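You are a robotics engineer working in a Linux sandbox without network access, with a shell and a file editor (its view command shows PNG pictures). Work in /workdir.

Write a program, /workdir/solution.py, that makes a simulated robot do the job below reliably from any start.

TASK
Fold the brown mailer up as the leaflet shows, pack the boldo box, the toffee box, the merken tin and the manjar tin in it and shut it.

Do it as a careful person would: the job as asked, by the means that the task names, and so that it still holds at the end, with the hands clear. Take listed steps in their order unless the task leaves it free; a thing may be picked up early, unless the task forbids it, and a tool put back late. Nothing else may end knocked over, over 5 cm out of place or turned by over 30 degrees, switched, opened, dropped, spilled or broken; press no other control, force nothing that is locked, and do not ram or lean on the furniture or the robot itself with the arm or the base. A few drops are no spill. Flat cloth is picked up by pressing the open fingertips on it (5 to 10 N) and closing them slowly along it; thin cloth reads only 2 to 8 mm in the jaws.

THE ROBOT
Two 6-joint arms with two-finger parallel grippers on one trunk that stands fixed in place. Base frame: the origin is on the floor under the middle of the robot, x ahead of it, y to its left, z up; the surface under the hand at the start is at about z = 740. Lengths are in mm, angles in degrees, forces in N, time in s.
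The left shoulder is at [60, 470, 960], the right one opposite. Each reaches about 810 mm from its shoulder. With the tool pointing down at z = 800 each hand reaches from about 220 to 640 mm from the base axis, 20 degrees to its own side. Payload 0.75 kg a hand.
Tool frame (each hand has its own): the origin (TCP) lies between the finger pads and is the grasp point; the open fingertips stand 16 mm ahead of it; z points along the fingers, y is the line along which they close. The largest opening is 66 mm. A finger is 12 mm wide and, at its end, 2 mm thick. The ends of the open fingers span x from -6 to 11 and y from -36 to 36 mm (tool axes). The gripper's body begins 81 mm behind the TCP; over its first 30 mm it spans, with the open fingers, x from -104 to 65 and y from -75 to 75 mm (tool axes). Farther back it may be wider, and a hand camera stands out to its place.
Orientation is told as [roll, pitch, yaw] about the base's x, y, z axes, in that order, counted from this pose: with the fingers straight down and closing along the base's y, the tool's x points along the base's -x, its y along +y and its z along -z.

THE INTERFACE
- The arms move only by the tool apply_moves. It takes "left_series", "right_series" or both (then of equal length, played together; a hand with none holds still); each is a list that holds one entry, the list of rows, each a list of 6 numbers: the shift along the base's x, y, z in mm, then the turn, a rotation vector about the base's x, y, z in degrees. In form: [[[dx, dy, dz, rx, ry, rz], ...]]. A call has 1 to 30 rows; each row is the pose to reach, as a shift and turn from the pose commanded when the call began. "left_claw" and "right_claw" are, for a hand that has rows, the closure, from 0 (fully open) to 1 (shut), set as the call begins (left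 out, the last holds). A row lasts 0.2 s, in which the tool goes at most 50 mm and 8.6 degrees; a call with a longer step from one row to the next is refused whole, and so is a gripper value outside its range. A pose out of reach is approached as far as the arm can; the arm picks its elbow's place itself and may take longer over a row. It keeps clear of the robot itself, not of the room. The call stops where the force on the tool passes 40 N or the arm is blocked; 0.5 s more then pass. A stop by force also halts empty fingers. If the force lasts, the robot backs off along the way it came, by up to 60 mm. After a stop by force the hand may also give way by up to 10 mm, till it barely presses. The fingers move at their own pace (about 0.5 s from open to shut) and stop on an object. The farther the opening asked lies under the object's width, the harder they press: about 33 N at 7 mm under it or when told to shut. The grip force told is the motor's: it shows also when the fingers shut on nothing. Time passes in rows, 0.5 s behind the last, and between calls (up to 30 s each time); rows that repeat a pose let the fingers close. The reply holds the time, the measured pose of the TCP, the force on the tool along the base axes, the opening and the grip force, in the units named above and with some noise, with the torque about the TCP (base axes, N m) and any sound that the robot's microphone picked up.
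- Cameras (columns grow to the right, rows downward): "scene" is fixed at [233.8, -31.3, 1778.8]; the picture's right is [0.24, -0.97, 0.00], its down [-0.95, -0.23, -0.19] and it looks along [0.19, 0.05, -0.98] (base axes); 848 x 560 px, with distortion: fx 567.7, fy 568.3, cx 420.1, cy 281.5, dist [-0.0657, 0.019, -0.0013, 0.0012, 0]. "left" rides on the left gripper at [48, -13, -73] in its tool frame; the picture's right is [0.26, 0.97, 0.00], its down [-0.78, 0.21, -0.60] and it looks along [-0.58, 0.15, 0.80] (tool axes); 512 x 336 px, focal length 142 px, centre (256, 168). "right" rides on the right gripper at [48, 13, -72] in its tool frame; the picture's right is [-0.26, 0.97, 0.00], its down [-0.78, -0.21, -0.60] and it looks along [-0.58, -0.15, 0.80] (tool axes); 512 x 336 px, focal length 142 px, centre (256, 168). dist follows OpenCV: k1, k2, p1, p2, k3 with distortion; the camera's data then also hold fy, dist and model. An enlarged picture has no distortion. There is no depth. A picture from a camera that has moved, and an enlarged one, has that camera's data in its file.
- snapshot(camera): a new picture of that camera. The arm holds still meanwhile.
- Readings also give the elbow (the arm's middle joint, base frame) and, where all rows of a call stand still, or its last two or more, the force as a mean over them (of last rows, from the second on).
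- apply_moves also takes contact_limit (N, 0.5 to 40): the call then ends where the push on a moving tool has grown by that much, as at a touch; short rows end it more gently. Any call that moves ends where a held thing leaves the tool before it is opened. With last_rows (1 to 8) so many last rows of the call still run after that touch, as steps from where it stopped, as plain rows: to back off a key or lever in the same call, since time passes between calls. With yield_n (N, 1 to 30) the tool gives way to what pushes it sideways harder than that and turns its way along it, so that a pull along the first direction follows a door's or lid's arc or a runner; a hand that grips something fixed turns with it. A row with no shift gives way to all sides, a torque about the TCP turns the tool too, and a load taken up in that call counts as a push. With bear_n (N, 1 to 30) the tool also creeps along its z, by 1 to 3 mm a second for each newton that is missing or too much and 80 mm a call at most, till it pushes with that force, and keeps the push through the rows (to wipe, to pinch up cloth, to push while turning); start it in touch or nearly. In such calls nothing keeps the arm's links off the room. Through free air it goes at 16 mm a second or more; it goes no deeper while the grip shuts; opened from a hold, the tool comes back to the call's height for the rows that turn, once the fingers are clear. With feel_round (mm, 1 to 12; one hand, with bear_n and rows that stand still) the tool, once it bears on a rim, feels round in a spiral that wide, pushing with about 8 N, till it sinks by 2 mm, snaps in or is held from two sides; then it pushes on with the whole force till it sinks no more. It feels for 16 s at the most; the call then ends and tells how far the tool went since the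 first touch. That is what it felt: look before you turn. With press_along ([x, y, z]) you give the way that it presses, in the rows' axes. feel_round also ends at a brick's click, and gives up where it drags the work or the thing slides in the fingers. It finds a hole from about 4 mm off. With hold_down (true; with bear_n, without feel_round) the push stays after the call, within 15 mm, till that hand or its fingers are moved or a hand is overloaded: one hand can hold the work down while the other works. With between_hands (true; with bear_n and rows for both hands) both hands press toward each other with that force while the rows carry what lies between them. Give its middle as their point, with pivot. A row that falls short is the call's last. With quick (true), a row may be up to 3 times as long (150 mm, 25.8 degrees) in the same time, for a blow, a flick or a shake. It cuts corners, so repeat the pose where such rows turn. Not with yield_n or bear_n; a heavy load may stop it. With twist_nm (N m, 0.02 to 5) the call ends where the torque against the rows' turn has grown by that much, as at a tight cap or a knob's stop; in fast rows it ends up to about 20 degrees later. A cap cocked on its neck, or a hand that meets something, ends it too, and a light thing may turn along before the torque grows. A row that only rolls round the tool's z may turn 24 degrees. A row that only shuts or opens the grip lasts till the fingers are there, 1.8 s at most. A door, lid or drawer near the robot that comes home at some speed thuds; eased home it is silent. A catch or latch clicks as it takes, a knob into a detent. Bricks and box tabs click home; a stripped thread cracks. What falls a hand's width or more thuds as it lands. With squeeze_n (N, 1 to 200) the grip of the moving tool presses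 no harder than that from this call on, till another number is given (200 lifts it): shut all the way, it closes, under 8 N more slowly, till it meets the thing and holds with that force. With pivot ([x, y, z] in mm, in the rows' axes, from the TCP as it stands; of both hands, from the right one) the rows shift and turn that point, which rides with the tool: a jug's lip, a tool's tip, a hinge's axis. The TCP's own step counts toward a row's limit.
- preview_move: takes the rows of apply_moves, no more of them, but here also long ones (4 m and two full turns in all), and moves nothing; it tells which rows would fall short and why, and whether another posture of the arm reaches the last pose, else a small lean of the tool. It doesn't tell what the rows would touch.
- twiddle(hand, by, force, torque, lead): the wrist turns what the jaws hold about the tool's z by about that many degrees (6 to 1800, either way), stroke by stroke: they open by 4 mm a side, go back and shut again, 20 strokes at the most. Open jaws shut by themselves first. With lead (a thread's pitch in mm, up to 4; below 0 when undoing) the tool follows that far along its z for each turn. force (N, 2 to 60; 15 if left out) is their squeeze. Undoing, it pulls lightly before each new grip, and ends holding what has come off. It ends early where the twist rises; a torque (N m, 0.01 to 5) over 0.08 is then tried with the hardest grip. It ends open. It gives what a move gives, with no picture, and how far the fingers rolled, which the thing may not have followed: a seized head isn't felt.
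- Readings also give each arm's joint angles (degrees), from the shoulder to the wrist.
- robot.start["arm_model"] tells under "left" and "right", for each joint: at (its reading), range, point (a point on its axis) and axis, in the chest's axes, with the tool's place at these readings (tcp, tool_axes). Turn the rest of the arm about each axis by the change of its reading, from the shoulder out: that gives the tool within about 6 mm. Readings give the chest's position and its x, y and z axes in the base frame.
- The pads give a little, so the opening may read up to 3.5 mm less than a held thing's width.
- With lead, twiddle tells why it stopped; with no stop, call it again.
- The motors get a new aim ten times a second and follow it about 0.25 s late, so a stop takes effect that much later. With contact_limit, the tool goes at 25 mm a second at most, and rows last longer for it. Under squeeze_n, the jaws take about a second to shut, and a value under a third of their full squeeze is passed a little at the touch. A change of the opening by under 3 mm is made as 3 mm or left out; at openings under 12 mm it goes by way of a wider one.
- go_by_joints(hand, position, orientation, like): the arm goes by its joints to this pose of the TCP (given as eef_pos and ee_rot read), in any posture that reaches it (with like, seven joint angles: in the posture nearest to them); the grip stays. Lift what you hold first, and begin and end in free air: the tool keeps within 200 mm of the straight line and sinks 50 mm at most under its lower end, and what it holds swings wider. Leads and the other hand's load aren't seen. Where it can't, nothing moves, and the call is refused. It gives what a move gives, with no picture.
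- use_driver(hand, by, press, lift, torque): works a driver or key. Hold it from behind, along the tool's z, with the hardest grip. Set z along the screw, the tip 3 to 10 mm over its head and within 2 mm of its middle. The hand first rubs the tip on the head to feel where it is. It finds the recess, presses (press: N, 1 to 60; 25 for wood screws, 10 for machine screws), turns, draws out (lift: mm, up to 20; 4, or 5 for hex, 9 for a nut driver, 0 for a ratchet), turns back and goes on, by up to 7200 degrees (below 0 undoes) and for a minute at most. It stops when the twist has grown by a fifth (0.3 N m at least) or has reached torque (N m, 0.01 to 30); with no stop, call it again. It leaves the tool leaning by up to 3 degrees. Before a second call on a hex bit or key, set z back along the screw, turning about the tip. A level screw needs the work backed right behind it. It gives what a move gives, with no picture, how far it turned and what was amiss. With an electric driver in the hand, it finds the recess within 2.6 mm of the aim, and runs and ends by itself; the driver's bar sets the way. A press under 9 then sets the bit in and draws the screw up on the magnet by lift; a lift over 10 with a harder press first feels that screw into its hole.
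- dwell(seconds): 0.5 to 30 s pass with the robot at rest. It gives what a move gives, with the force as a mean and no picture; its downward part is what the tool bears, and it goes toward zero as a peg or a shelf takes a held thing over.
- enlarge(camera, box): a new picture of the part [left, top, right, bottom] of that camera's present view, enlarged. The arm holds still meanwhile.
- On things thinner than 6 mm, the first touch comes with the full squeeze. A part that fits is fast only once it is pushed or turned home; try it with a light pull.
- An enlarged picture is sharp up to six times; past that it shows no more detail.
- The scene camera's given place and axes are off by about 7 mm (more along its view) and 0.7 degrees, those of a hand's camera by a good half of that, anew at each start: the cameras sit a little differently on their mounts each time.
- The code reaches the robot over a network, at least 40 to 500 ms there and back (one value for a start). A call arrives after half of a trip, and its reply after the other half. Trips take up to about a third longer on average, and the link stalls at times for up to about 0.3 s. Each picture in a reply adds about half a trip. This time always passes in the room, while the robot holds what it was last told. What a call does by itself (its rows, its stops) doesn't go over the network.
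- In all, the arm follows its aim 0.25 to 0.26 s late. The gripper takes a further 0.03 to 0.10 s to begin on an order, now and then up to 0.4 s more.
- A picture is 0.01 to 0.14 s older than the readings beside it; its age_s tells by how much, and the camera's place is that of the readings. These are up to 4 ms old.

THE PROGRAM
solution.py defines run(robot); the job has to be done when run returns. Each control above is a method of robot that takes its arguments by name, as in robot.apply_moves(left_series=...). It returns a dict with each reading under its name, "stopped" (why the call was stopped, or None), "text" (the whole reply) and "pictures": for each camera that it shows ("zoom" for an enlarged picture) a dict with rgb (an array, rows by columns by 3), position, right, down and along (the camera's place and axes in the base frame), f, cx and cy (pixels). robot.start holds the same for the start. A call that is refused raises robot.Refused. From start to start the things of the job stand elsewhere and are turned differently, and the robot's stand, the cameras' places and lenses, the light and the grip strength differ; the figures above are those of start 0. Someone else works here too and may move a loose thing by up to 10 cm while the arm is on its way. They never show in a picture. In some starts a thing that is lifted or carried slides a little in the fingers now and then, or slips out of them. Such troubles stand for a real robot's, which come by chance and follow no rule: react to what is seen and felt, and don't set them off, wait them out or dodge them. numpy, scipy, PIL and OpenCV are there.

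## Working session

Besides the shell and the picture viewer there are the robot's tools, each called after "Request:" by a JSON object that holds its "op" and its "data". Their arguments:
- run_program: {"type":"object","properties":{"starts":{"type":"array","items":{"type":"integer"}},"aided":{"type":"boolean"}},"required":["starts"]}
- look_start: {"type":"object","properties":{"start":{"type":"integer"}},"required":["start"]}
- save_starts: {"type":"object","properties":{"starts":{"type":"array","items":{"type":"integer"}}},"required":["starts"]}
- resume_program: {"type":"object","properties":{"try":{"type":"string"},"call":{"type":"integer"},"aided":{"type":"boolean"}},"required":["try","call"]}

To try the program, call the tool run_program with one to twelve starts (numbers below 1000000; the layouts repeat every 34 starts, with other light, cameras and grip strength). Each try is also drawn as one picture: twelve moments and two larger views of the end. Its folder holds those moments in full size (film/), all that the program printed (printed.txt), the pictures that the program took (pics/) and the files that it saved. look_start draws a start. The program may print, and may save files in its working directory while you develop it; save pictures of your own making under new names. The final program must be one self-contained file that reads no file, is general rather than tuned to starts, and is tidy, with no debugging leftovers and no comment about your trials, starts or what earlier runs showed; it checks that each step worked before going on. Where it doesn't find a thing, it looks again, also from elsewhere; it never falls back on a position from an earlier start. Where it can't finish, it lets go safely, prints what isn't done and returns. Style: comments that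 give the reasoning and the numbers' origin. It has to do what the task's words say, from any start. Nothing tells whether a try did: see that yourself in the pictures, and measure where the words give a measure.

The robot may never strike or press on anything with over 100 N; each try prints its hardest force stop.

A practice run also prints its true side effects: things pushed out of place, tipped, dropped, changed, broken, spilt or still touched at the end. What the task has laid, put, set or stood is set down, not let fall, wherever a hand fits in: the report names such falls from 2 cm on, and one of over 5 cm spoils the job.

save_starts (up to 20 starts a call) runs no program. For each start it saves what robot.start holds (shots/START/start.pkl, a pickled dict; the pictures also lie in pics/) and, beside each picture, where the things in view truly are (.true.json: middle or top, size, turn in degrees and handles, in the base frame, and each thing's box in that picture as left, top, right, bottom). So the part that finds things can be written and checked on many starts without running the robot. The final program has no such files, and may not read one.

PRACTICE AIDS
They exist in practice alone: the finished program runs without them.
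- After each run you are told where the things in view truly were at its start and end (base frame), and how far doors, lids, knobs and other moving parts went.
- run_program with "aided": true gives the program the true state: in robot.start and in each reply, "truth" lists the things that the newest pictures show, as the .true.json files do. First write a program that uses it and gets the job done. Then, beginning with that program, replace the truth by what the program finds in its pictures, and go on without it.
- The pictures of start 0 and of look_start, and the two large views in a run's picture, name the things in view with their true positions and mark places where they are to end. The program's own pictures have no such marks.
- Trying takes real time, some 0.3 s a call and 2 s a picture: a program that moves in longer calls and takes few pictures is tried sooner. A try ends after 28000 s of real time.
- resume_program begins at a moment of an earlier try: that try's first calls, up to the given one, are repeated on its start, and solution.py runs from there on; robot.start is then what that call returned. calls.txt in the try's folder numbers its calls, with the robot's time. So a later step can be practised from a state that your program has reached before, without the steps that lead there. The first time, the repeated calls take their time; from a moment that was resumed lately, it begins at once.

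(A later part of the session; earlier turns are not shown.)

```bash
cd /workdir; cat src/p1_base.py; cat src/p2_model.py
```

```text
import cv2
import numpy as np
from scipy.ndimage import map_coordinates
from scipy.spatial.transform import Rotation

X, Y, Z = np.eye(3)
DOWN = np.diag([-1.0, 1, -1])       # tool axes with the fingers straight down, closing along y
TIP = np.array([2.5, 0, 16.0])      # midway between the fingertips, in tool axes
HANDS = ('left', 'right')
SIDE = {'left': 1, 'right': -1}


class Failed(Exception):
    """A step could not be done; the text says which."""


def vec(*a):
    return np.array(a, float)


def unit(v):
    return v / np.linalg.norm(v)


def rot(axis, deg=1.0):
    """Rotation matrix of the rotation vector axis * deg (degrees)."""
    x, y, z = np.radians(np.asarray(axis, float) * deg)
    a = (x * x + y * y + z * z) ** 0.5 + 1e-12
    k = np.array([[0, -z, y], [z, 0, -x], [-y, x, 0]]) / a
    return np.eye(3) + np.sin(a) * k + (1 - np.cos(a)) * k @ k


def rvec(R):
    return np.degrees(Rotation.from_matrix(R).as_rotvec())


def cross(a, b):
    return a[..., [1, 2, 0]] * b[..., [2, 0, 1]] - a[..., [2, 0, 1]] * b[..., [1, 2, 0]]


def refine(misses, x, prior, spread, tolerances):
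    """Gauss-Newton steps on misses (in units of their noise), with x held near its prior. Each step
    discounts the misses beyond its tolerance. Returns x and its remaining spread."""
    for tolerance in tolerances:
        r = misses(x)
        J = np.column_stack([(misses(x + 0.01 * step) - r) / 0.01 for step in np.diag(spread)])
        weight = 1 / (1 + (r / tolerance) ** 2)
        inverse = np.linalg.inv(J.T @ (weight[:, None] * J) + np.eye(len(x)))
        x = x - spread * (inverse @ (J.T @ (weight * r) + (x - prior) / spread))
    return x, spread * np.sqrt(np.diag(inverse))


def tool(azimuth, tilt, spin=0.0):
    """Tool axes with the fingers tilted from straight down toward the azimuth, then spun about
    themselves. With no spin the jaws close sideways, at +-90 in the plane of the tilt."""
    return rot(Z, azimuth) @ rot(Y, -tilt) @ DOWN @ rot(Z, spin)


def given_pose(picture):
    """A camera's place and its axes (right, down, along) as the robot tells them."""
    axes = np.column_stack([picture['right'], picture['down'], picture['along']])
    return np.array(picture['position'], float), Rotation.from_matrix(axes).as_matrix()


# ---------------------------------------------------------------- the arms

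class Arm:
    """One arm: where its tool truly is for given readings, and what to command to get there."""

    JOINTS = [0, 1, 3, 4, 5, 6]     # the third of the seven listed joints is a dummy
    # Corrections to the readings, with their expected size: joint zeros (deg), give under
    # gravity (deg per N m), the hand camera's seat (mm, deg) and the arm's foot (mm, deg).
    PRIOR = np.r_[np.zeros(6), 0, 0.25, 0.2, 0, 0, np.zeros(12)]
    SPREAD = np.r_[1, 1, 1, 3, 3, 3, 0.1, 0.2, 0.3, 0.3, 0.3, 3, 3, 3, 0.4, 0.4, 0.4, 10, 10, 10, 0.6, 0.6, 0.6]
    GIVE = vec(0.7, 0.16, 0.14, 0.85, 0.35, 2.0)     # of the joints' servos, degrees per N m

    def __init__(self, hand, start):
        model = start['arm_model'][hand]
        chest = np.array(start['chest position'], float)
        self.hand = hand
        self.zero = np.array(model['at'])[self.JOINTS]
        self.range = np.array(model['range'])[self.JOINTS]
        self.points = np.array(model['point'])[self.JOINTS] + chest
        self.axes = np.array([unit(a) for a in np.array(model['axis'])[self.JOINTS]])
        self.tcp = np.array(model['tcp']) + chest
        self.tcp_axes = Rotation.from_matrix(np.array(model['tool_axes']).T).as_matrix()
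        self.wrist = self.tcp_axes.T @ (self.tcp - self.points[4]) + TIP     # from the wrist to the tip
        self.fix = self.PRIOR.copy()
        self.offset = (-8 * Z, np.eye(3))       # the robot itself allows for about so much sag
        self.parked = self.solve(self.chain, vec(330, 380 * SIDE[hand], 950), DOWN, self.zero)
        self.read(start)
        self.restart()

    def chain(self, q):
        """Tip, tool axes, Jacobian (per degree) and gravity torques at joint angles q."""
        R, t, A, P = np.eye(3), np.zeros(3), np.zeros((6, 3)), np.zeros((6, 3))
        for i in range(6):
            A[i], P[i] = R @ self.axes[i], R @ self.points[i] + t
            r = rot(self.axes[i], q[i] - self.zero[i])
            t, R = t + R @ (self.points[i] - r @ self.points[i]), R @ r
        tcp, R = R @ self.tcp + t, R @ self.tcp_axes
        tip = tcp + R @ TIP
        # Link masses (kg) and their middles, estimated for an arm of this size.
        mass = vec(0, 0.8, 0.35, 0.4, 0.15, 0.65)
        middle = np.array([P[0], 0.3 * P[1] + 0.7 * P[2], (P[2] + P[3]) / 2, (P[3] + P[4]) / 2,
                           P[4] + 45 * R[:, 2], tcp + R @ vec(-15, 0, -105)])
        lever = np.cumsum((mass[:, None] * middle)[::-1], 0)[::-1] - np.cumsum(mass[::-1])[::-1, None] * P
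        gravity = 9.81e-3 * (A * cross(lever, -Z)).sum(1)
        return tip, R, np.vstack([np.radians(cross(A, tip - P)).T, A.T]), gravity

    def true(self, q, fix=None):
        """Like chain, for where the tool truly is when the joints read q."""
        fix = self.fix if fix is None else fix
        gravity = self.chain(q)[3]
        tip, R, J, _ = self.chain(q + fix[:6] + np.r_[0, fix[6:11]] * gravity)
        foot, turn = self.points[1], rot(fix[20:23])
        return foot + turn @ (tip - foot) + fix[17:20], turn @ R, J, gravity

    @staticmethod
    def solve(model, tip, R, q):
        """Joint angles near q at which the model reaches the pose, or None."""
        for _ in range(25):
            p, Q, J, _ = model(q)
            miss = np.r_[tip - p, rvec(R @ Q.T)]
            if np.abs(miss).max() < 0.02:
                return q
            step = np.linalg.solve(J.T @ J + 1e-5 * np.eye(6), J.T @ miss)
            q = q + step * min(1, 25 / np.abs(step).max())
        return None

    def reach(self, tip, R, q):
        """Joint readings for a true pose, or None if it lies within 4 degrees of a joint's stop."""
        q = self.solve(self.true, tip, R, q)
        inside = q is not None and (q > self.range[:, 0] + 4).all() and (q < self.range[:, 1] - 4).all()
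        return q if inside else None

    def posture(self, tip, R, flipped):
        """Joint readings for a true pose, with the wrist bent its usual way or the other; or None."""
        wrist = tip - R @ self.wrist
        q = self.solve(self.chain, wrist + DOWN @ self.wrist, DOWN, self.zero)
        for roll, spin in ((0, 0), (70, 0), (-70, 0), (0, 120), (140, -120), (-140, 120)):
            found = None if q is None else self.solve(self.true, tip, R, np.r_[q[:3], roll, 50, spin])
            if found is not None:
                if (found[4] < 0) != flipped:
                    found = found * (1, 1, 1, 1, -1, 1) + (0, 0, 0, 180, 0, 180)
                return self.reach(tip, R, (found + 180) % 360 - 180)
        return None

    def read(self, reply):
        R = Rotation.from_euler('xyz', reply[self.hand + '_ee_rot'], degrees=True).as_matrix() @ DOWN
        self.reading = (np.array(reply[self.hand + '_eef_pos']) + R @ TIP, R)
        joints = np.array(reply[self.hand + '_joint angles'])[self.JOINTS]
        q = self.solve(self.chain, *self.reading, joints)
        self.q = joints if q is None else q
        self.tip, self.R = self.true(self.q)[:2]
        self.force = np.array(reply[self.hand + '_contact_force'])
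        self.width = reply[self.hand + '_gripper_width']

    def restart(self):
        """Take the present pose as the commanded one, as the robot does after a stop."""
        self.command = self.reading
        self.aim, self.push = (self.tip, self.R), np.zeros(3)
        self.aim_q, self.strain, self.drag = self.q.copy(), np.zeros(6), np.zeros(6)

    def strain_for(self, q, push):
        """How far the soft joints must be commanded beyond q for the tip to push with that force."""
        return self.GIVE * (np.degrees(self.chain(q)[2][:3].T) @ push / 1000)

    def command_for(self, q, strain, drag):
        """The pose to command so that the joints come to rest at q. Each joint stops short by its
        friction on the side it comes from (drag, -1 to 1) and sags under gravity. The numbers
        (degrees, and degrees per N m) were fitted to readings of free moves."""
        gravity = self.chain(q)[3]
        friction = vec(0.09, 0.28 + 0.07 * abs(gravity[1]), 0.45, 0.22, 0.2, 0.18)
        tip, R = self.chain(q + strain + friction * drag - vec(0, 0.15, 0.07, 0.4, 0.25, 0) * gravity)[:2]
        return tip + self.offset[0], self.offset[1] @ R

    def learn(self):
        """In free air, what is left between aim and pose is an offset of the command."""
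        tip, R = self.chain(self.aim_q)[:2]
        self.offset = (self.offset[0] + tip - self.reading[0], R @ self.reading[1].T @ self.offset[1])
        self.aim_q = self.q.copy()

    def seat(self, picture):
        """The hand camera's nominal place and axes, from the tip and in tool axes."""
        tip, R = self.reading
        place, axes = given_pose(picture)
        return R.T @ (place - tip), R.T @ axes

    def camera(self, q, seat, fix=None):
        """The hand camera's true place and axes."""
        fix = self.fix if fix is None else fix
        tip, R = self.true(q, fix)[:2]
        return tip + R @ (seat[0] + fix[11:14]), R @ rot(fix[14:17]) @ seat[1]

    def calibrate(self, sights):
        """Fit the corrections to (joints, seat, measured camera pose); returns the misses in mm."""
        def misses(fix):
            poses = [(self.camera(q, seat, fix), seen) for q, seat, seen in sights]
            return np.array([np.r_[p - seen[0], 3 * rvec(R @ seen[1].T)] for (p, R), seen in poses])

        # A picture places the camera to about 0.4 mm; one degree counts as 3 mm.
        self.fix = refine(lambda f: misses(f).ravel() / 0.4, self.fix, self.PRIOR, self.SPREAD, (30, 4, 2.5, 2.5))[0]
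        self.tip, self.R = self.true(self.q)[:2]
        self.aim = self.true(self.aim_q)[:2]
        return np.linalg.norm(misses(self.fix), axis=1)


class Rig:
    """Moves the fingertips along paths given in true coordinates."""

    def __init__(self, robot):
        self.robot = robot
        self.arm = {h: Arm(h, robot.start) for h in HANDS}

    def take(self, reply):
        if 'left_eef_pos' in reply:
            for arm in self.arm.values():
                arm.read(reply)
        return reply

    def plan(self, ways, speed):
        """Rows for each hand. A way point is (tip, axes) or (tip, axes, force to push with);
        None keeps the tip or the axes as they are."""
        last = {h: (a.aim, a.push, a.aim_q, a.strain, a.drag) for h, a in self.arm.items() if h in ways}
        rows = {h: [] for h in ways}
        for i in range(max(len(w) for w in ways.values())):
            legs = {}
            for h, way in ways.items():
                (p0, R0), f0 = last[h][:2]
                p1, R1, f1 = (*way[min(i, len(way) - 1)], np.zeros(3))[:3]
                legs[h] = (np.zeros(3) if p1 is None else p1 - p0, np.zeros(3) if R1 is None else rvec(R1 @ R0.T), f1 - f0)
            # A row lasts 0.2 s; 6.5 degrees leave room under the limit of 8.6 for friction's share.
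            count = max(max(np.linalg.norm(leg, axis=1) / (0.2 * speed, 6.5, 5)) for leg in legs.values())
            count = max(1, int(np.ceil(count - 1e-6)))
            for h, (shift, turn, rise) in legs.items():
                for _ in range(count):
                    (p, R), push, q0, strain0, drag = last[h]
                    pose, push = (p + shift / count, rot(turn, 1 / count) @ R), push + rise / count
                    q = self.arm[h].reach(*pose, q0)
                    if q is None:
                        raise Failed(f'the {h} hand cannot reach {np.round(pose[0])}')
                    strain = self.arm[h].strain_for(q, push)
                    last[h] = (pose, push, q, strain, np.clip(drag + (q + strain - q0 - strain0) / 0.04, -1, 1))
                    rows[h].append(last[h])
        return rows

    def move(self, ways, speed=150, claw=None, hold=0, free=False, **options):
        """Play way points of one or both hands; returns why the robot stopped, or None.
        free says that the move ends touching nothing, so its miss can be learned from."""
        rows = self.plan(ways, speed)
        steps = {h: [(row, self.arm[h].command_for(*row[2:])) for row in r + r[-1:] * hold] for h, r in rows.items()}
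        steps = self.within_limits(steps)
        for first in range(0, len(next(iter(steps.values()))), 30):
            call = dict(options)
            for h, step in steps.items():
                tip, R = self.arm[h].command
                call[h + '_series'] = [[np.r_[p - Q @ TIP - tip + R @ TIP, rvec(Q @ R.T)].tolist()
                                        for _, (p, Q) in step[first:first + 30]]]
                if claw and h in claw:
                    call[h + '_claw'] = float(claw[h])
            reply = self.take(self.robot.apply_moves(**call))
            if reply['stopped'] or 'out of reach' in reply['text']:
                for arm in self.arm.values():
                    arm.restart()
                return reply['stopped'] or 'out of reach'
            for h, step in steps.items():
                arm = self.arm[h]
                (arm.aim, arm.push, arm.aim_q, arm.strain, arm.drag), arm.command = step[first:first + 30][-1]
        for h in (ways if free is True else free or ()):
            self.arm[h].learn()
        return None

    def within_limits(self, steps):
        """Split the rows that the corrections have made longer than 50 mm or 8.6 degrees."""
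        out = {h: [] for h in steps}
        last = {h: self.arm[h].command for h in steps}
        for both in zip(*steps.values()):
            legs = {h: (p - last[h][0], rvec(R @ last[h][1].T)) for h, (_, (p, R)) in zip(steps, both)}
            parts = 1 + int(max(max(np.linalg.norm(d) / 46, np.linalg.norm(w) / 8.4) for d, w in legs.values()))
            for h, (row, command) in zip(steps, both):
                out[h] += [(row, (last[h][0] + legs[h][0] * k / parts, rot(legs[h][1], k / parts) @ last[h][1]))
                           for k in range(1, parts + 1)]
                last[h] = command
        return out

    def swing(self, hand, q):
        """Go by the joints to the angles q, through free air."""
        arm = self.arm[hand]
        if np.abs(q - arm.aim_q).max() < 3:
            return
        tip, R = arm.command_for(q, 0, 0)
        angles = Rotation.from_matrix(R @ DOWN).as_euler('xyz', degrees=True)
        reply = self.take(self.robot.go_by_joints(hand=hand, position=(tip - R @ TIP).tolist(),
                                                  orientation=angles.tolist(), like=np.insert(q, 2, 0).tolist()))
        arm.restart()
        if reply['stopped']:
            raise Failed(f'the {hand} arm was stopped on its way')
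        arm.command, arm.aim, arm.aim_q = (tip, R), arm.true(q)[:2], q

    def park(self, hand):
        """Take the hand up and aside, out of the other's way and of the scene camera's view."""
        arm = self.arm[hand]
        self.swing(hand, np.r_[arm.parked[:3], arm.aim_q[3:]])

    def travel(self, hand, tip, R, flipped=False):
        """Bring the hand to a pose in free air. The wrist is turned round at the parking place."""
        arm = self.arm[hand]
        q = arm.posture(tip, R, flipped)
        if q is None:
            raise Failed(f'the {hand} hand cannot reach {np.round(tip)}')
        if np.abs(q - arm.aim_q)[3:].max() > 45:
            self.park(hand)
            self.swing(hand, np.r_[arm.parked[:3], q[3:]])
        self.swing(hand, q)

    def settle(self, hands, within=0.8):
        """Repeat the last aim in free air till the tips are that close to it."""
        for _ in range(3):
            off = [h for h in hands if np.linalg.norm(self.arm[h].tip - self.arm[h].aim[0]) > within]
            if not off:
                break
            self.move({h: [(None, None)] for h in off}, free=True)

    def picture(self, camera):
        return self.take(self.robot.snapshot(camera=camera))['pictures'][camera]

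# ---------------------------------------------------------------- the mailer

# Flat blank, measured in enlarged pictures: u runs from the floor's middle toward the lid, v to the
# left, w up from the card's middle plane. A panel: its parent, a point and the direction of its
# crease (a positive turn folds it up), and its outline; the left half is given, the right mirrored.
CARD = 2.8
FRONT, LID, TUCK, TUCK_END = 56.5, 115.4, 225.0, 276.5          # creases along u
WING, EAR, OUTER, TOP, INNER, INNER_END = 91.8, 99.8, 103.4, 162.3, 169.0, 224.5    # along v
FRONT_END = 114.0
ACROSS = {
    'floor': (None, None, None, [(FRONT, OUTER), (-FRONT, OUTER)]),
    'front': ('floor', (-FRONT, 0), Y, [(-FRONT, EAR), (-FRONT_END, EAR), (-FRONT_END, 11), (-106, 7), (-104, 0)]),
    'back': ('floor', (FRONT, 0), -Y, [(LID, EAR), (FRONT, EAR)]),
    'lid': ('back', (LID, 0), -Y, [(TUCK, WING), (LID, WING)]),
    'tuck': ('lid', (TUCK, 0), -Y, [(TUCK_END, 66), (274.9, 74), (270.3, 80.8), (263.5, 85.4), (255.5, 87), (TUCK, 87)]),
}
SIDEWAYS = {
    'front ear': ('front', (0, EAR), X, [(-59.5, EAR), (-59.5, 146.5), (-64, 151), (-97, 151), (-111, 127), (-112.5, EAR)]),
    'back ear': ('back', (0, EAR), X, [(112.5, EAR), (111, 127), (97, 151), (64, 151), (59.5, 146.5), (59.5, EAR)]),
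    'outer': ('floor', (0, OUTER), X, [(57.5, OUTER), (57.5, TOP), (-57.5, TOP), (-57.5, OUTER)]),
    'top': ('outer', (0, TOP), X, [(53.5, TOP), (53.5, INNER), (-53.5, INNER), (-53.5, TOP)]),
    'inner': ('top', (0, INNER), X, [(53.2, INNER), (50, INNER_END), (-50, INNER_END), (-53.2, INNER)]),
    'wing': ('lid', (0, WING), X, [(218, WING), (200, 141), (164, 141), (141, 127), (129.5, 116.5), (122, 107), (116.5, WING)]),
}


def all_panels():
    panels = {}
    for name, (parent, point, axis, half) in ACROSS.items():
        panels[name] = (parent, point, axis, np.array(half + [(u, -v) for u, v in half[::-1] if v]))
    for hand, s in SIDE.items():
        for name, (parent, point, axis, outline) in SIDEWAYS.items():
            parent = parent if parent in ACROSS else f'{hand} {parent}'
            panels[f'{hand} {name}'] = (parent, (0, s * point[1]), s * axis, np.array(outline[::s]) * (1, s))
    return panels


PANELS = all_panels()


class Mailer:
    """Where the mailer lies and how far each crease is folded."""

    def __init__(self, origin, yaw, folds=None):
        self.origin, self.yaw = np.array(origin, float), yaw       # the table under the floor's middle
        self.folds = {name: 0.0 for name in PANELS if name != 'floor'} | (folds or {})

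    def but(self, folds):
        return Mailer(self.origin, self.yaw, self.folds | folds)

    def at(self, u, v, z=0.0):
        """A point given in the mailer's own axes, z above the table."""
        return self.origin + rot(Z, self.yaw) @ vec(u, v, z)

    def along(self, u, v, z=0.0):
        return rot(Z, self.yaw) @ vec(u, v, z)

    def own(self, point):
        return rot(Z, -self.yaw) @ (point - self.origin)

    def frame(self, name):
        """Turn and shift that take a panel's flat (u, v, w) to the base frame."""
        parent, point, axis, _ = PANELS[name]
        if parent is None:
            return rot(Z, self.yaw), self.origin + CARD / 2 * Z
        R, t = self.frame(parent)
        turn, point = rot(axis, self.folds[name]), vec(*point, 0)
        return R @ turn, t + R @ (point - turn @ point)

    def on(self, name, u, v, w=0.0):
        R, t = self.frame(name)
        return R @ vec(u, v, w) + t
```

```bash
cd /workdir/dev; for f in x0.py x1.py x2.py x3.py x4.py e21.py e22.py e23.py e24.py e25.py; do echo "## $f"; cat $f; done
```

```text
## x0.py
def lean(m, az, tilt, s):
    """tool for the hand of side s; az: direction the fingers point to, in the mailer's axes; jaws close in the plane of the tilt"""
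    return tool(m.yaw + az, tilt, -90 * s)
def finger(point, R, width, outward):
    return point - R[:, 1] * np.sign(R[:, 1] @ outward) * width / 2
SNAP = set()
HAND = {1: 'left', -1: 'right'}
def mover(rig):
    def go(tag, ways, speed=100, flip=False, **k):
        if tag in ('over', 'above', 'pin above'):
            for h, w in ways.items(): rig.travel(h, *w[0][:2], flip)
        r = rig.move(ways, speed, **k); keep = LAST['r']
        if tag in SNAP: rig.robot.snapshot(camera='scene')
        LAST['r'] = keep; m = truth_mailer()
        log(f'[{CALLS[0]}]', tag, *[f"{h[0]} {m.own(rig.arm[h].tip)} e {rig.arm[h].tip - rig.arm[h].aim[0]} F {np.round(rig.arm[h].force).astype(int)} w{rig.arm[h].width:.0f}" for h in ways],
            '|', m.origin[:2], m.yaw, TRUTH['brown mailer']['tilt'], ' '.join(f'{short(k)}={v:.0f}' for k, v in m.folds.items() if abs(v) > 1.5))
        return r
    go.rig = rig
    return go
## x1.py
def low(R, width=0):
    return 8 * abs(R[2, 0]) + (width / 2 + 2) * abs(R[2, 1])
def hold(go, m, H, u, v, R, force=15):
    go('above', {H: [(m.at(u, v, 30), R)]}, 200, claw={H: 1}, free=True)
    go('hold', {H: [(m.at(u, v, CARD + low(R)), None), (None, None, -force * Z)]}, 60)
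class Flap:
    def __init__(s, hinge, out, L, R): s.hinge, s.out, s.L, s.R = hinge, out, L, R
    def pad(s, h, z, push=np.zeros(3)):
        return (finger(s.hinge + h * s.out + (z + 8 * abs(s.R[2, 0])) * Z, s.R, 66, s.out), s.R, push)
    def arc(s, th, f=8, d=0):
        c, n = np.cos(np.radians(th)), np.sin(np.radians(th))
        return s.pad(s.L * c + 1.4 * n, 1.4 + s.L * n - 1.4 * c - d, -f * (c * s.out + n * Z))
    def where(s, arm):
        p = arm.tip + arm.R[:, 1] * np.sign(arm.R[:, 1] @ s.out) * 33 - s.hinge; h, z = p @ s.out, p[2] - 8 * abs(s.R[2, 0]); return f'(r {np.hypot(h, z - 1.4) - s.L:.1f} z {z:.1f} a {np.degrees(np.arctan2(z, h)):.0f})'
def padlift(rig, go, flaps, top=42, F=8):
    def each(f): return {h: f(k) for h, k in flaps.items()}
    def where(): log('   at', *[k.where(rig.arm[h]) for h, k in flaps.items()])
    go('above', each(lambda k: [k.pad(k.L + 3, 40)]), 200, claw=each(lambda k: 0), free=list(flaps))
    go('pre', each(lambda k: [k.pad(k.L + 3, 10)]), free=list(flaps))
    go('touch', each(lambda k: [k.pad(k.L + 3, 0), k.pad(k.L + 3, 0, -5 * Z)]), 40); where()
    go('push', each(lambda k: [k.pad(k.L, 0, -6 * Z - 5 * k.out), k.pad(k.L, 0, -6 * Z - F * k.out)]), 40); where()
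    if STEP:
        for t in (0, 4, 8, 14, 20, 30, 40, top + 8): go(f'lift{t}', each(lambda k: [k.arc(t, F)]), 40); where()
    else: go('lift', each(lambda k: [k.arc(t, F) for t in np.arange(0, top + 11, 4)]), 40, hold=3); where()
    go('off', each(lambda k: [k.arc(top, F), k.arc(top - 8, 5), k.arc(top - 16, 2), k.pad(k.L + 7, k.L * 0.35), k.pad(k.L + 7, 5)]), 40)
STEP = False
def begin(robot):
    rig = Rig(robot); c = TRUTH['brown mailer']['centre']; n = {313: 20, 358: 23, 333: 14}[int(c[0])]
    for h in HANDS:
        a = rig.arm[h]; a.fix = np.array(FIX[n][h]); a.read(robot.start); a.restart()
    rig.move({h: [(vec(330, 250 * s, 900), DOWN)] for h, s in SIDE.items()}, 200, free=True)
    rig.picture('scene')
    return rig
## x2.py
def edgeroll(rig, go, h, P, o, L, R0, th0, tops, S=15, N=16, b=5, wait=0, release=True, pin=None):
    """P: point on the crease at the table; o: outward; L: crease to edge"""
    a = cross(o, Z); c, n = np.cos(np.radians(th0)), np.sin(np.radians(th0))
    edge = L * c + 1.4 * n; w0 = min(66, edge + b + 3.5 + 8 * n); pre = -3.5 if th0 < 5 else 0
    B = P - (b + 1) * o + (CARD + 7 * abs(R0[2, 0]) + (1.2 if pre else 0)) * Z
    def pose(r, w, push=0, up=0, slip=0):
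        T = rot(a, r); return (B + slip * o + T @ ((w / 2 + 1) * o + up * Z), T @ R0, -push * Z)
    go('over', {h: [pose(pre, w0, 0, 90)]}, 200, claw={h: 1 - w0 / 66}, squeeze_n=200)
    go('above', {h: [pose(pre, w0, 0, 20 + L * n)]}, 150, free=[h])
    go('pre', {h: [pose(pre, w0, 0, 8)]}, 60, free=[h])
    go('down', {h: [pose(pre, w0), pose(pre, w0, N)]}, 40)
    w = edge + b - 2
    go('shut', {h: [pose(pre, w, N, 0, 1)]}, 40, claw={h: 1 - (edge - 7) / 66}, squeeze_n=S, hold=5)
    if pre: B = B - 1.2 * Z
    for r in tops:
        w = rig.arm[h].width + 2; slip = np.clip(edge + b - w, 0, b)
        if go(f'roll{r}', {h: [pose(x, w, N, 0, slip) for x in np.linspace(pre, r, 5)[1:]]}, 60): break
        pre = r
        log('      T', LAST['r'][h + '_wrist_torque'], 'rot err', rvec(rig.arm[h].R @ rig.arm[h].aim[1].T))
    if pin: pin()
    if wait: rig.take(rig.robot.dwell(seconds=wait))
    if release:
        back = (0.57 if wait else 0.5) * (th0 + pre) - th0 + 2
        w = rig.arm[h].width + 2; slip = np.clip(edge + b - w, 0, b)
        go('back', {h: [pose(x, w, N, 0, slip) for x in np.linspace(pre, back, 5)[1:]] + [pose(back, w, 6, 0, slip)]}, 60)
        w1 = min(66, w + 3)
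        go('open', {h: [pose(back, w1, 0, 1, slip)]}, 60, claw={h: 1 - w1 / 66}, hold=3)
        go('up', {h: [pose(back, w1, 0, 70, slip)]}, 100)
    return pose
def faceroll(rig, go, h, P, o, L, R0, th0, tops, r=15, N=10, wait=0):
    a = cross(o, Z); H = P + 1.4 * Z; c, n = np.cos(np.radians(th0)), np.sin(np.radians(th0))
    def pose(th, push=0, up=0):
        T = rot(a, th - 90); return (H + T @ ((r + up) * Z), T @ R0, -push * Z)
    w0 = min(66, (L - r) * c + 26); mid = (L + r) / 2 * c
    go('over', {h: [(H + mid * o + 95 * Z, R0)]}, 200, claw={h: 1 - w0 / 66}, squeeze_n=200, free=[h])
    go('down', {h: [(H + mid * o + r * Z, R0)]}, 80, free=[h])
    go('shut', {h: [pose(90)]}, 25, claw={h: 1}, hold=4)
    th = 90
    for t in tops:
        if go(f'roll{t}', {h: [pose(x, N) for x in np.linspace(th, t, 5)[1:]]}, 60): break
        th = t; log('      T', LAST['r'][h + '_wrist_torque'], 'rot err', rvec(rig.arm[h].R @ rig.arm[h].aim[1].T))
    for _ in range(int(np.ceil(wait / 30))): rig.take(rig.robot.dwell(seconds=min(wait, 30)))
    go('held', {h: [pose(th, N)]})
    go('back', {h: [pose(x, N) for x in np.linspace(th, 88, 6)[1:]] + [pose(88)]}, 60)
    go('open', {h: [pose(85)]}, 60, claw={h: 1 - 24 / 66}, hold=3)
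    go('up', {h: [pose(85, 0, 70)]}, 100)
def drag(rig, go, m, goal, N=8, u=-15):
    def ways(f): return {h: f(s) for h, s in SIDE.items()}
    def P(k, s, z, push=0):
        d = goal.at(u, 148 * s) - m.at(u, 148 * s)
        return (k.at(u, 148 * s, z), tool(k.yaw - 90 * s, 13, 180), push * (0.35 * d / max(15, np.linalg.norm(d)) * (k is not m) - Z))
    go('above', ways(lambda s: [(m.at(u, 200 * s, 150), P(m, s, 0)[1]), P(m, s, 70), P(m, s, 15)]), 200, claw=ways(lambda s: 1), free=True)
    go('press', ways(lambda s: [P(m, s, CARD + 2), P(m, s, CARD + 2, N)]), 50)
    mids = [Mailer(m.origin + k * (goal.origin - m.origin), m.yaw + k * (goal.yaw - m.yaw)) for k in np.linspace(0, 1, 7)[1:]]
    for k in mids[1::2]: go('drag', ways(lambda s: [P(k, s, CARD + 2, N)]), 50)
    for _ in range(3):
        miss = {h: (P(goal, s, 0)[0] - rig.arm[h].tip) * (1, 1, 0) for h, s in SIDE.items()}
        if max(np.linalg.norm(d) for d in miss.values()) < 3: break
        go('more', {h: [(rig.arm[h].aim[0] + 0.8 * miss[h], None, rig.arm[h].push)] for h in HANDS}, 30)
    if 'DRY' in globals(): TRUTH['brown mailer'].update(centre=list(goal.origin), yaw=goal.yaw - 90)
    go('up', {h: [(rig.arm[h].tip, None), (rig.arm[h].tip + 90 * Z + goal.along(0, 30 * s), None)] for h, s in SIDE.items()}, 80)
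def sideroll(rig, go, s, e, tops, tau=33, v=131, r=36, N=6, wait=0, entry=47, pin=None, unpin=None, S=200):
    m = truth_mailer(); flip = e > 0; arm = rig.arm[HAND[s]]
    h = HAND[s]; a = cross(m.along(e, 0), Z); H = m.at(e * FRONT, s * v, 1.4); R0 = rot(m.along(1, 0), -s * tau) @ tool(m.yaw, 0, 90 * s if flip else -90 * s)
    def pose(th, push=0, back=0):
        T = rot(a, th - 90); return (H + T @ (r * Z - back * R0[:, 2]), T @ R0, -push * Z)
    go('over', {h: [pose(70, 0, 110), pose(entry + 8, 0, 70)]}, 200, flip, claw={h: 0}, squeeze_n=S, free=[h])
    if pin: pin()
    go('pre', {h: [pose(entry + 4, 0, 35)]}, 60, free=[h])
    go('in', {h: [pose(entry + 2, 0, 10), pose(entry)]}, 40)
    go('half', {h: [pose(entry + 2)]}, 25, claw={h: 0.55}, hold=4)
    go('shut', {h: [pose(entry + 4)]}, 25, claw={h: 1}, hold=6)
    go('rise', {h: [pose(entry + 10, N)]}, 40)
    if unpin: unpin()
    th = entry + 10
    for t in tops:
        if go(f'roll{t}', {h: [pose(x, N) for x in np.linspace(th, t, 5)[1:]]}, 60): break
        th = t; log('      T', LAST['r'][h + '_wrist_torque'], 'rot err', rvec(arm.R @ arm.aim[1].T), arm.q)
    for _ in range(int(np.ceil(wait / 30))): rig.take(rig.robot.dwell(seconds=min(wait, 30)))
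    go('held', {h: [pose(th, N)]})
    go('back', {h: [pose(x, N) for x in np.linspace(th, 84, 8)[1:]] + [pose(84)]}, 60)
    go('open', {h: [pose(82)]}, 60, claw={h: 1 - 36 / 66}, hold=3)
    go('out', {h: [pose(82, 0, 50), (pose(82, 0, 110)[0] + m.along(0, 30 * s), None)]}, 100)
def park(go, h): go.rig.park(h)

def pin(go, s, u=0, v=85, force=10, tilt=20):
    m = truth_mailer(); R = tool(m.yaw - 90 * s, tilt, 180); H = HAND[s]
    go('pin above', {H: [(m.at(u, s * v + s * 30, 110), R), (m.at(u, s * v, 15), R)]}, 200, claw={H: 1}, free=True)
    go('pin', {H: [(m.at(u, s * v, CARD + low(R)), None), (None, None, -force * Z)]}, 60)
def unpin(rig, go, s):
    a = rig.arm[HAND[s]]; go('unpin', {HAND[s]: [(None, None), (a.aim[0] - 120 * a.R[:, 2], None)]}, 120)
## x3.py
def earlift(rig, go, s, e, top=20):
    m = truth_mailer(); h = HAND[s]
    pin(go, -s, u=70 if e > 0 else -50, v=60, force=14)
    padlift(rig, go, {h: Flap(m.at(80 * e, EAR * s), m.along(0, s), 51.2, lean(m, -90 * s, 8, s))}, top=top, F=7)
    go('clear', {h: [(rig.arm[h].aim[0] + 70 * Z, None)]})
def earroll(rig, go, s, e, tau, v, top=54, S=20, N=10, wait=0, pin=None):
    m = truth_mailer(); h = HAND[s]; arm = rig.arm[h]; o = m.along(e, 0); a = cross(o, Z); name = 'back' if e > 0 else 'front'
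    R0 = rot(m.along(1, 0), -s * tau) @ tool(m.yaw, 0, 90 * s if tau < 20 else -90 * s); H = m.at(e * FRONT, s * v, 1.4)
    ear = f'{h} {name} ear'; p0, p1 = [(m.on(ear, e * u, s * v) - H) @ o for u in (59.5, 111)]
    mid, w0 = (p0 + p1) / 2, min(66, p1 - p0 + 14); z = 1.4 + 7 * abs(R0[2, 0])
    def pose(r, push=0, up=0): T = rot(a, r); return (H + T @ (mid * o + z * Z + up * -R0[:, 2]), T @ R0, -push * Z)
    go('over', {h: [pose(0, 0, 90)]}, 200, claw={h: 1 - w0 / 66}, squeeze_n=200, free=[h])
    go('pre', {h: [pose(0, 0, 10)]}, 80, free=[h])
    go('down', {h: [pose(0, 0, 1)]}, 40)
    go('shut', {h: [pose(0, 0, 1)]}, 40, claw={h: 1 - (p1 - p0 - 14) / 66}, squeeze_n=S, hold=5); log('      grip', LAST['r'][h + '_grip_force'], 'edge', p0, p1)
    r0 = 0
    for r in (10, top):
        if go(f'roll{r}', {h: [pose(x, N) for x in np.linspace(r0, r, 5)]}, 60): break
        r0 = r; log('      grip', LAST['r'][h + '_grip_force'], 'rot err', rvec(arm.R @ arm.aim[1].T))
    if pin: pin()
    if wait: rig.take(rig.robot.dwell(seconds=wait))
    th0 = m.folds[name]; back = 0.55 * (th0 + r0) - th0 + 8
    go('back', {h: [pose(x, N) for x in np.linspace(r0, back, 5)[1:]] + [pose(back, N)]}, 60)
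    w1 = min(66, arm.width + 7)
    go('open', {h: [pose(back, 4)]}, 60, claw={h: 1 - w1 / 66}, hold=3)
    go('up1', {h: [pose(back, 0, 12)]}, 60)
    go('up', {h: [pose(back, 0, 70), (pose(back, 0, 70)[0] + 30 * Z, R0)]}, 100)
## x4.py
def earpush(rig, go, s, e, top=145, wait=29, spin=90, az=(25, -20), rad=37, z0=(28, 9), tilt=48, wall=88):
    m = truth_mailer(); h = HAND[s]; name = 'back' if e > 0 else 'front'; ear = f'{h} {name} ear'; a0, w0 = m.folds[ear], m.folds[name]
    def pose(al, off=0, back=0):
        k = m.but({ear: al, name: np.interp(al, (a0, a0 + 25), (w0, wall))}); Q, t = k.frame(ear); n = -Q[:, 2]
        R = tool(m.yaw - s * (90 + e * np.interp(al, (0, 140), az)), tilt, spin * s)
        return (k.on(ear, e * (FRONT + np.interp(al, (80, 135), z0)), s * (EAR + rad), -CARD / 2) + n * (7 * abs(n @ R[:, 0]) + 2 * abs(n @ R[:, 1]) + off) - back * R[:, 2], R)
    go('over', {h: [pose(a0, 10, 110), pose(a0, 10, 45)]}, 200, claw={h: 1}, free=[h])
    go('near', {h: [pose(a0, 8)]}, 60, free=[h])
    al = a0
    for t in (45, 90, top):
        go(f'ear{t}', {h: [pose(x) for x in np.linspace(al, t, 5)]}, 50); al = t
    rig.take(rig.robot.dwell(seconds=wait)); go('held', {h: [pose(al)]})
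    go('back', {h: [pose(x) for x in np.linspace(al, 85, 6)] + [pose(75, 4)]}, 50)
    go('out', {h: [pose(75, 4, 100)]}, 120)
def precrease(rig, go, s, top=165, wait=20, F=8):
    m = truth_mailer(); h = HAND[s]; out = m.along(0, s); R = lean(m, -90 * s, 8, -s)
    def pad(p, push=np.zeros(3)): return (finger(p, R, 66, out), R, push)
    def arc(g, off=0):
        k = m.but({h + ' outer': 0, h + ' top': g / 2, h + ' inner': g / 2}); Q, t = k.frame(h + ' inner')
        d = np.interp(g, (55, 90), (0, 14))
        return pad(k.on(h + ' inner', -5, s * (INNER_END - d), -CARD / 2 - off), -np.interp(g, (45, 75), (F, 0)) * s * Q[:, 1])
    E = m.at(-5, s * INNER_END)
    go('above', {h: [pad(E + 3 * out + 90 * Z), pad(E + 3 * out + 40 * Z)]}, 200, claw={h: 0}, free=[h])
    go('pre', {h: [pad(E + 3 * out + 10 * Z)]}, free=[h])
    go('touch', {h: [pad(E + 3 * out), pad(E + 3 * out, -5 * Z)]}, 40)
    go('push', {h: [pad(E, -6 * Z - 5 * out), pad(E, -6 * Z - F * out)]}, 40)
    g = 0
    for t in (24, 55, 90, 130, top):
        go(f'arc{t}', {h: [arc(x) for x in np.linspace(g, t, 7)]}, 40); g = t
    rig.take(rig.robot.dwell(seconds=wait))
    go('back', {h: [arc(x) for x in np.linspace(top, 105, 6)] + [arc(92, 4)]}, 50)
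    go('up', {h: [(arc(92, 4)[0] + 60 * Z, R)]}, 100)
def rollin(rig, go, s, F=7, tilt=30):
    m = truth_mailer(); h = HAND[s]; out = m.along(0, s); arm = rig.arm[h]
    def pad(p, push=np.zeros(3), tilt=tilt, w=66): R = lean(m, -90 * s, tilt, -s); return (finger(p, R, w, out), R, push)
    def arc(th):
        k = m.but({h + ' outer': th}); Q, t = k.frame(h + ' outer'); d = np.interp(th, (0, 40, 70), (-2, 0, 12))
        return pad(k.on(h + ' outer', -5, s * (TOP - d), -CARD / 2), -np.interp(th, (30, 60), (F, 0)) * s * Q[:, 1])
    E = m.at(-5, s * (TOP + 3), 1)
    go('above', {h: [pad(E + 12 * out + 90 * Z), pad(E + 8 * out + 40 * Z)]}, 200, claw={h: 0}, free=[h])
    go('pre', {h: [pad(E + 5 * out + 10 * Z)]}, free=[h])
    go('touch', {h: [pad(E + 4 * out), pad(E + 4 * out, -5 * Z)]}, 40)
    go('push', {h: [pad(E, -5 * Z - 5 * out), pad(E, -5 * Z - F * out)]}, 40)
    g = 0
    for t in (20, 45, 70, 91):
        go(f'out{t}', {h: [arc(x) for x in np.linspace(g, t, 5)]}, 40); g = t
    P = lambda d: m.at(-5, s * (OUTER + 1), 60.3 - d)
    go('narrow', {h: [pad(P(12), w=50)]}, 40, claw={h: 1 - 50 / 66}, hold=2)
    go('untilt', {h: [pad(P(12), tilt=15, w=50), pad(P(13), tilt=0, w=50)]}, 40)
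    mark('untilt', rig)
    for d, w in ((24, 43), (30, 38), (35, 32), (40, 22), (42, 14), (42, 0)):
        go(f'w{w}', {h: [pad(P(d), -6 * Z, 0, max(w, 9))]}, 40, claw={h: 1 - w / 66}, hold=2)
    go('open', {h: [pad(P(42), tilt=0, w=9)]}, 40, claw={h: 1 - 24 / 66}, hold=3)
    go('up', {h: [pad(P(-40), tilt=0, w=9)]}, 80)
## e21.py
LIMIT = 900
@guarded
def run(robot):
    rig = restore(robot); go = mover(rig); m = truth_mailer()
    for a in rig.arm.values(): a.wrist = a.tcp_axes.T @ (a.tcp - a.points[4]) + TIP
    s = 1; e = 1; SNAP.update(('shut', 'half', 'out', 'held'))
    drag(rig, go, m, Mailer((280, 30, 740), -2))
    earlift(rig, go, s, e, 45); unpin(rig, go, -s)
    earroll(rig, go, s, e, -5, 124, 58, wait=15, pin=lambda: pin(go, -s, u=15))
    mark('r', rig)
    sideroll(rig, go, s, e, (90, 120, 141), wait=29, unpin=lambda: (unpin(rig, go, -s), park(go, HAND[-s])))
    mark('back', rig)
    zoom(rig, m.at(0, 0, 50), 200)
## e22.py
LIMIT = 900
@guarded
def run(robot):
    rig = restore(robot); go = mover(rig); m = truth_mailer()
    s = 1; e = -1; SNAP.update(('shut', 'half', 'out', 'held'))
    drag(rig, go, m, Mailer((385, 15, 740), -9), u=-12)
    earlift(rig, go, s, e, 45); unpin(rig, go, -s)
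    earroll(rig, go, s, e, 25, 120, 54, wait=15, pin=lambda: pin(go, -s, u=-25, v=70))
    mark('r', rig)
    sideroll(rig, go, s, e, (90, 120, 140), tau=37, v=128, wait=29, unpin=lambda: (unpin(rig, go, -s), park(go, HAND[-s])))
    mark('front', rig)
    zoom(rig, m.at(0, 0, 50), 200)
## e23.py
LIMIT = 900
@guarded
def run(robot):
    rig = restore(robot); go = mover(rig); m = truth_mailer()
    s = 1; SNAP.update(('held', 'out', 'ear45', 'ear90'))
    pin(go, -s, u=-10, v=10, force=14, tilt=25)
    earpush(rig, go, s, 1); mark('be', rig)
    earpush(rig, go, s, -1, az=(25, 0)); mark('fe', rig)
    zoom(rig, m.at(0, 60, 50), 120)
## e24.py
LIMIT = 900
@guarded
def run(robot):
    rig = restore(robot); go = mover(rig); m = truth_mailer()
    s = 1; e = -1; SNAP.update(('out', 'held', 'ear90'))
    sideroll(rig, go, s, e, (90, 120, 143), tau=33, v=128, r=38, N=10, wait=120, unpin=lambda: (unpin(rig, go, -s), park(go, HAND[-s])))
    mark('front', rig)
    pin(go, -s, u=-10, v=10, force=14, tilt=25)
    earpush(rig, go, s, -1, az=(25, 0), wall=84); mark('fe', rig)
## e25.py
LIMIT = 900
@guarded
def run(robot):
    rig = restore(robot); go = mover(rig); m = truth_mailer()
    s = 1; SNAP.update('arc24 arc55 arc90 arc130 arc165 up out20 out45 out70 out91 untilt w38 w22 w0 open'.split())
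    unpin(rig, go, -s); pin(go, -s, u=-10, v=38, force=14, tilt=22)
    precrease(rig, go, s); mark('pre', rig)
    rollin(rig, go, s); mark('in', rig)
    park(go, 'left'); zoom(rig, m.at(0, 60, 50), 120)
```

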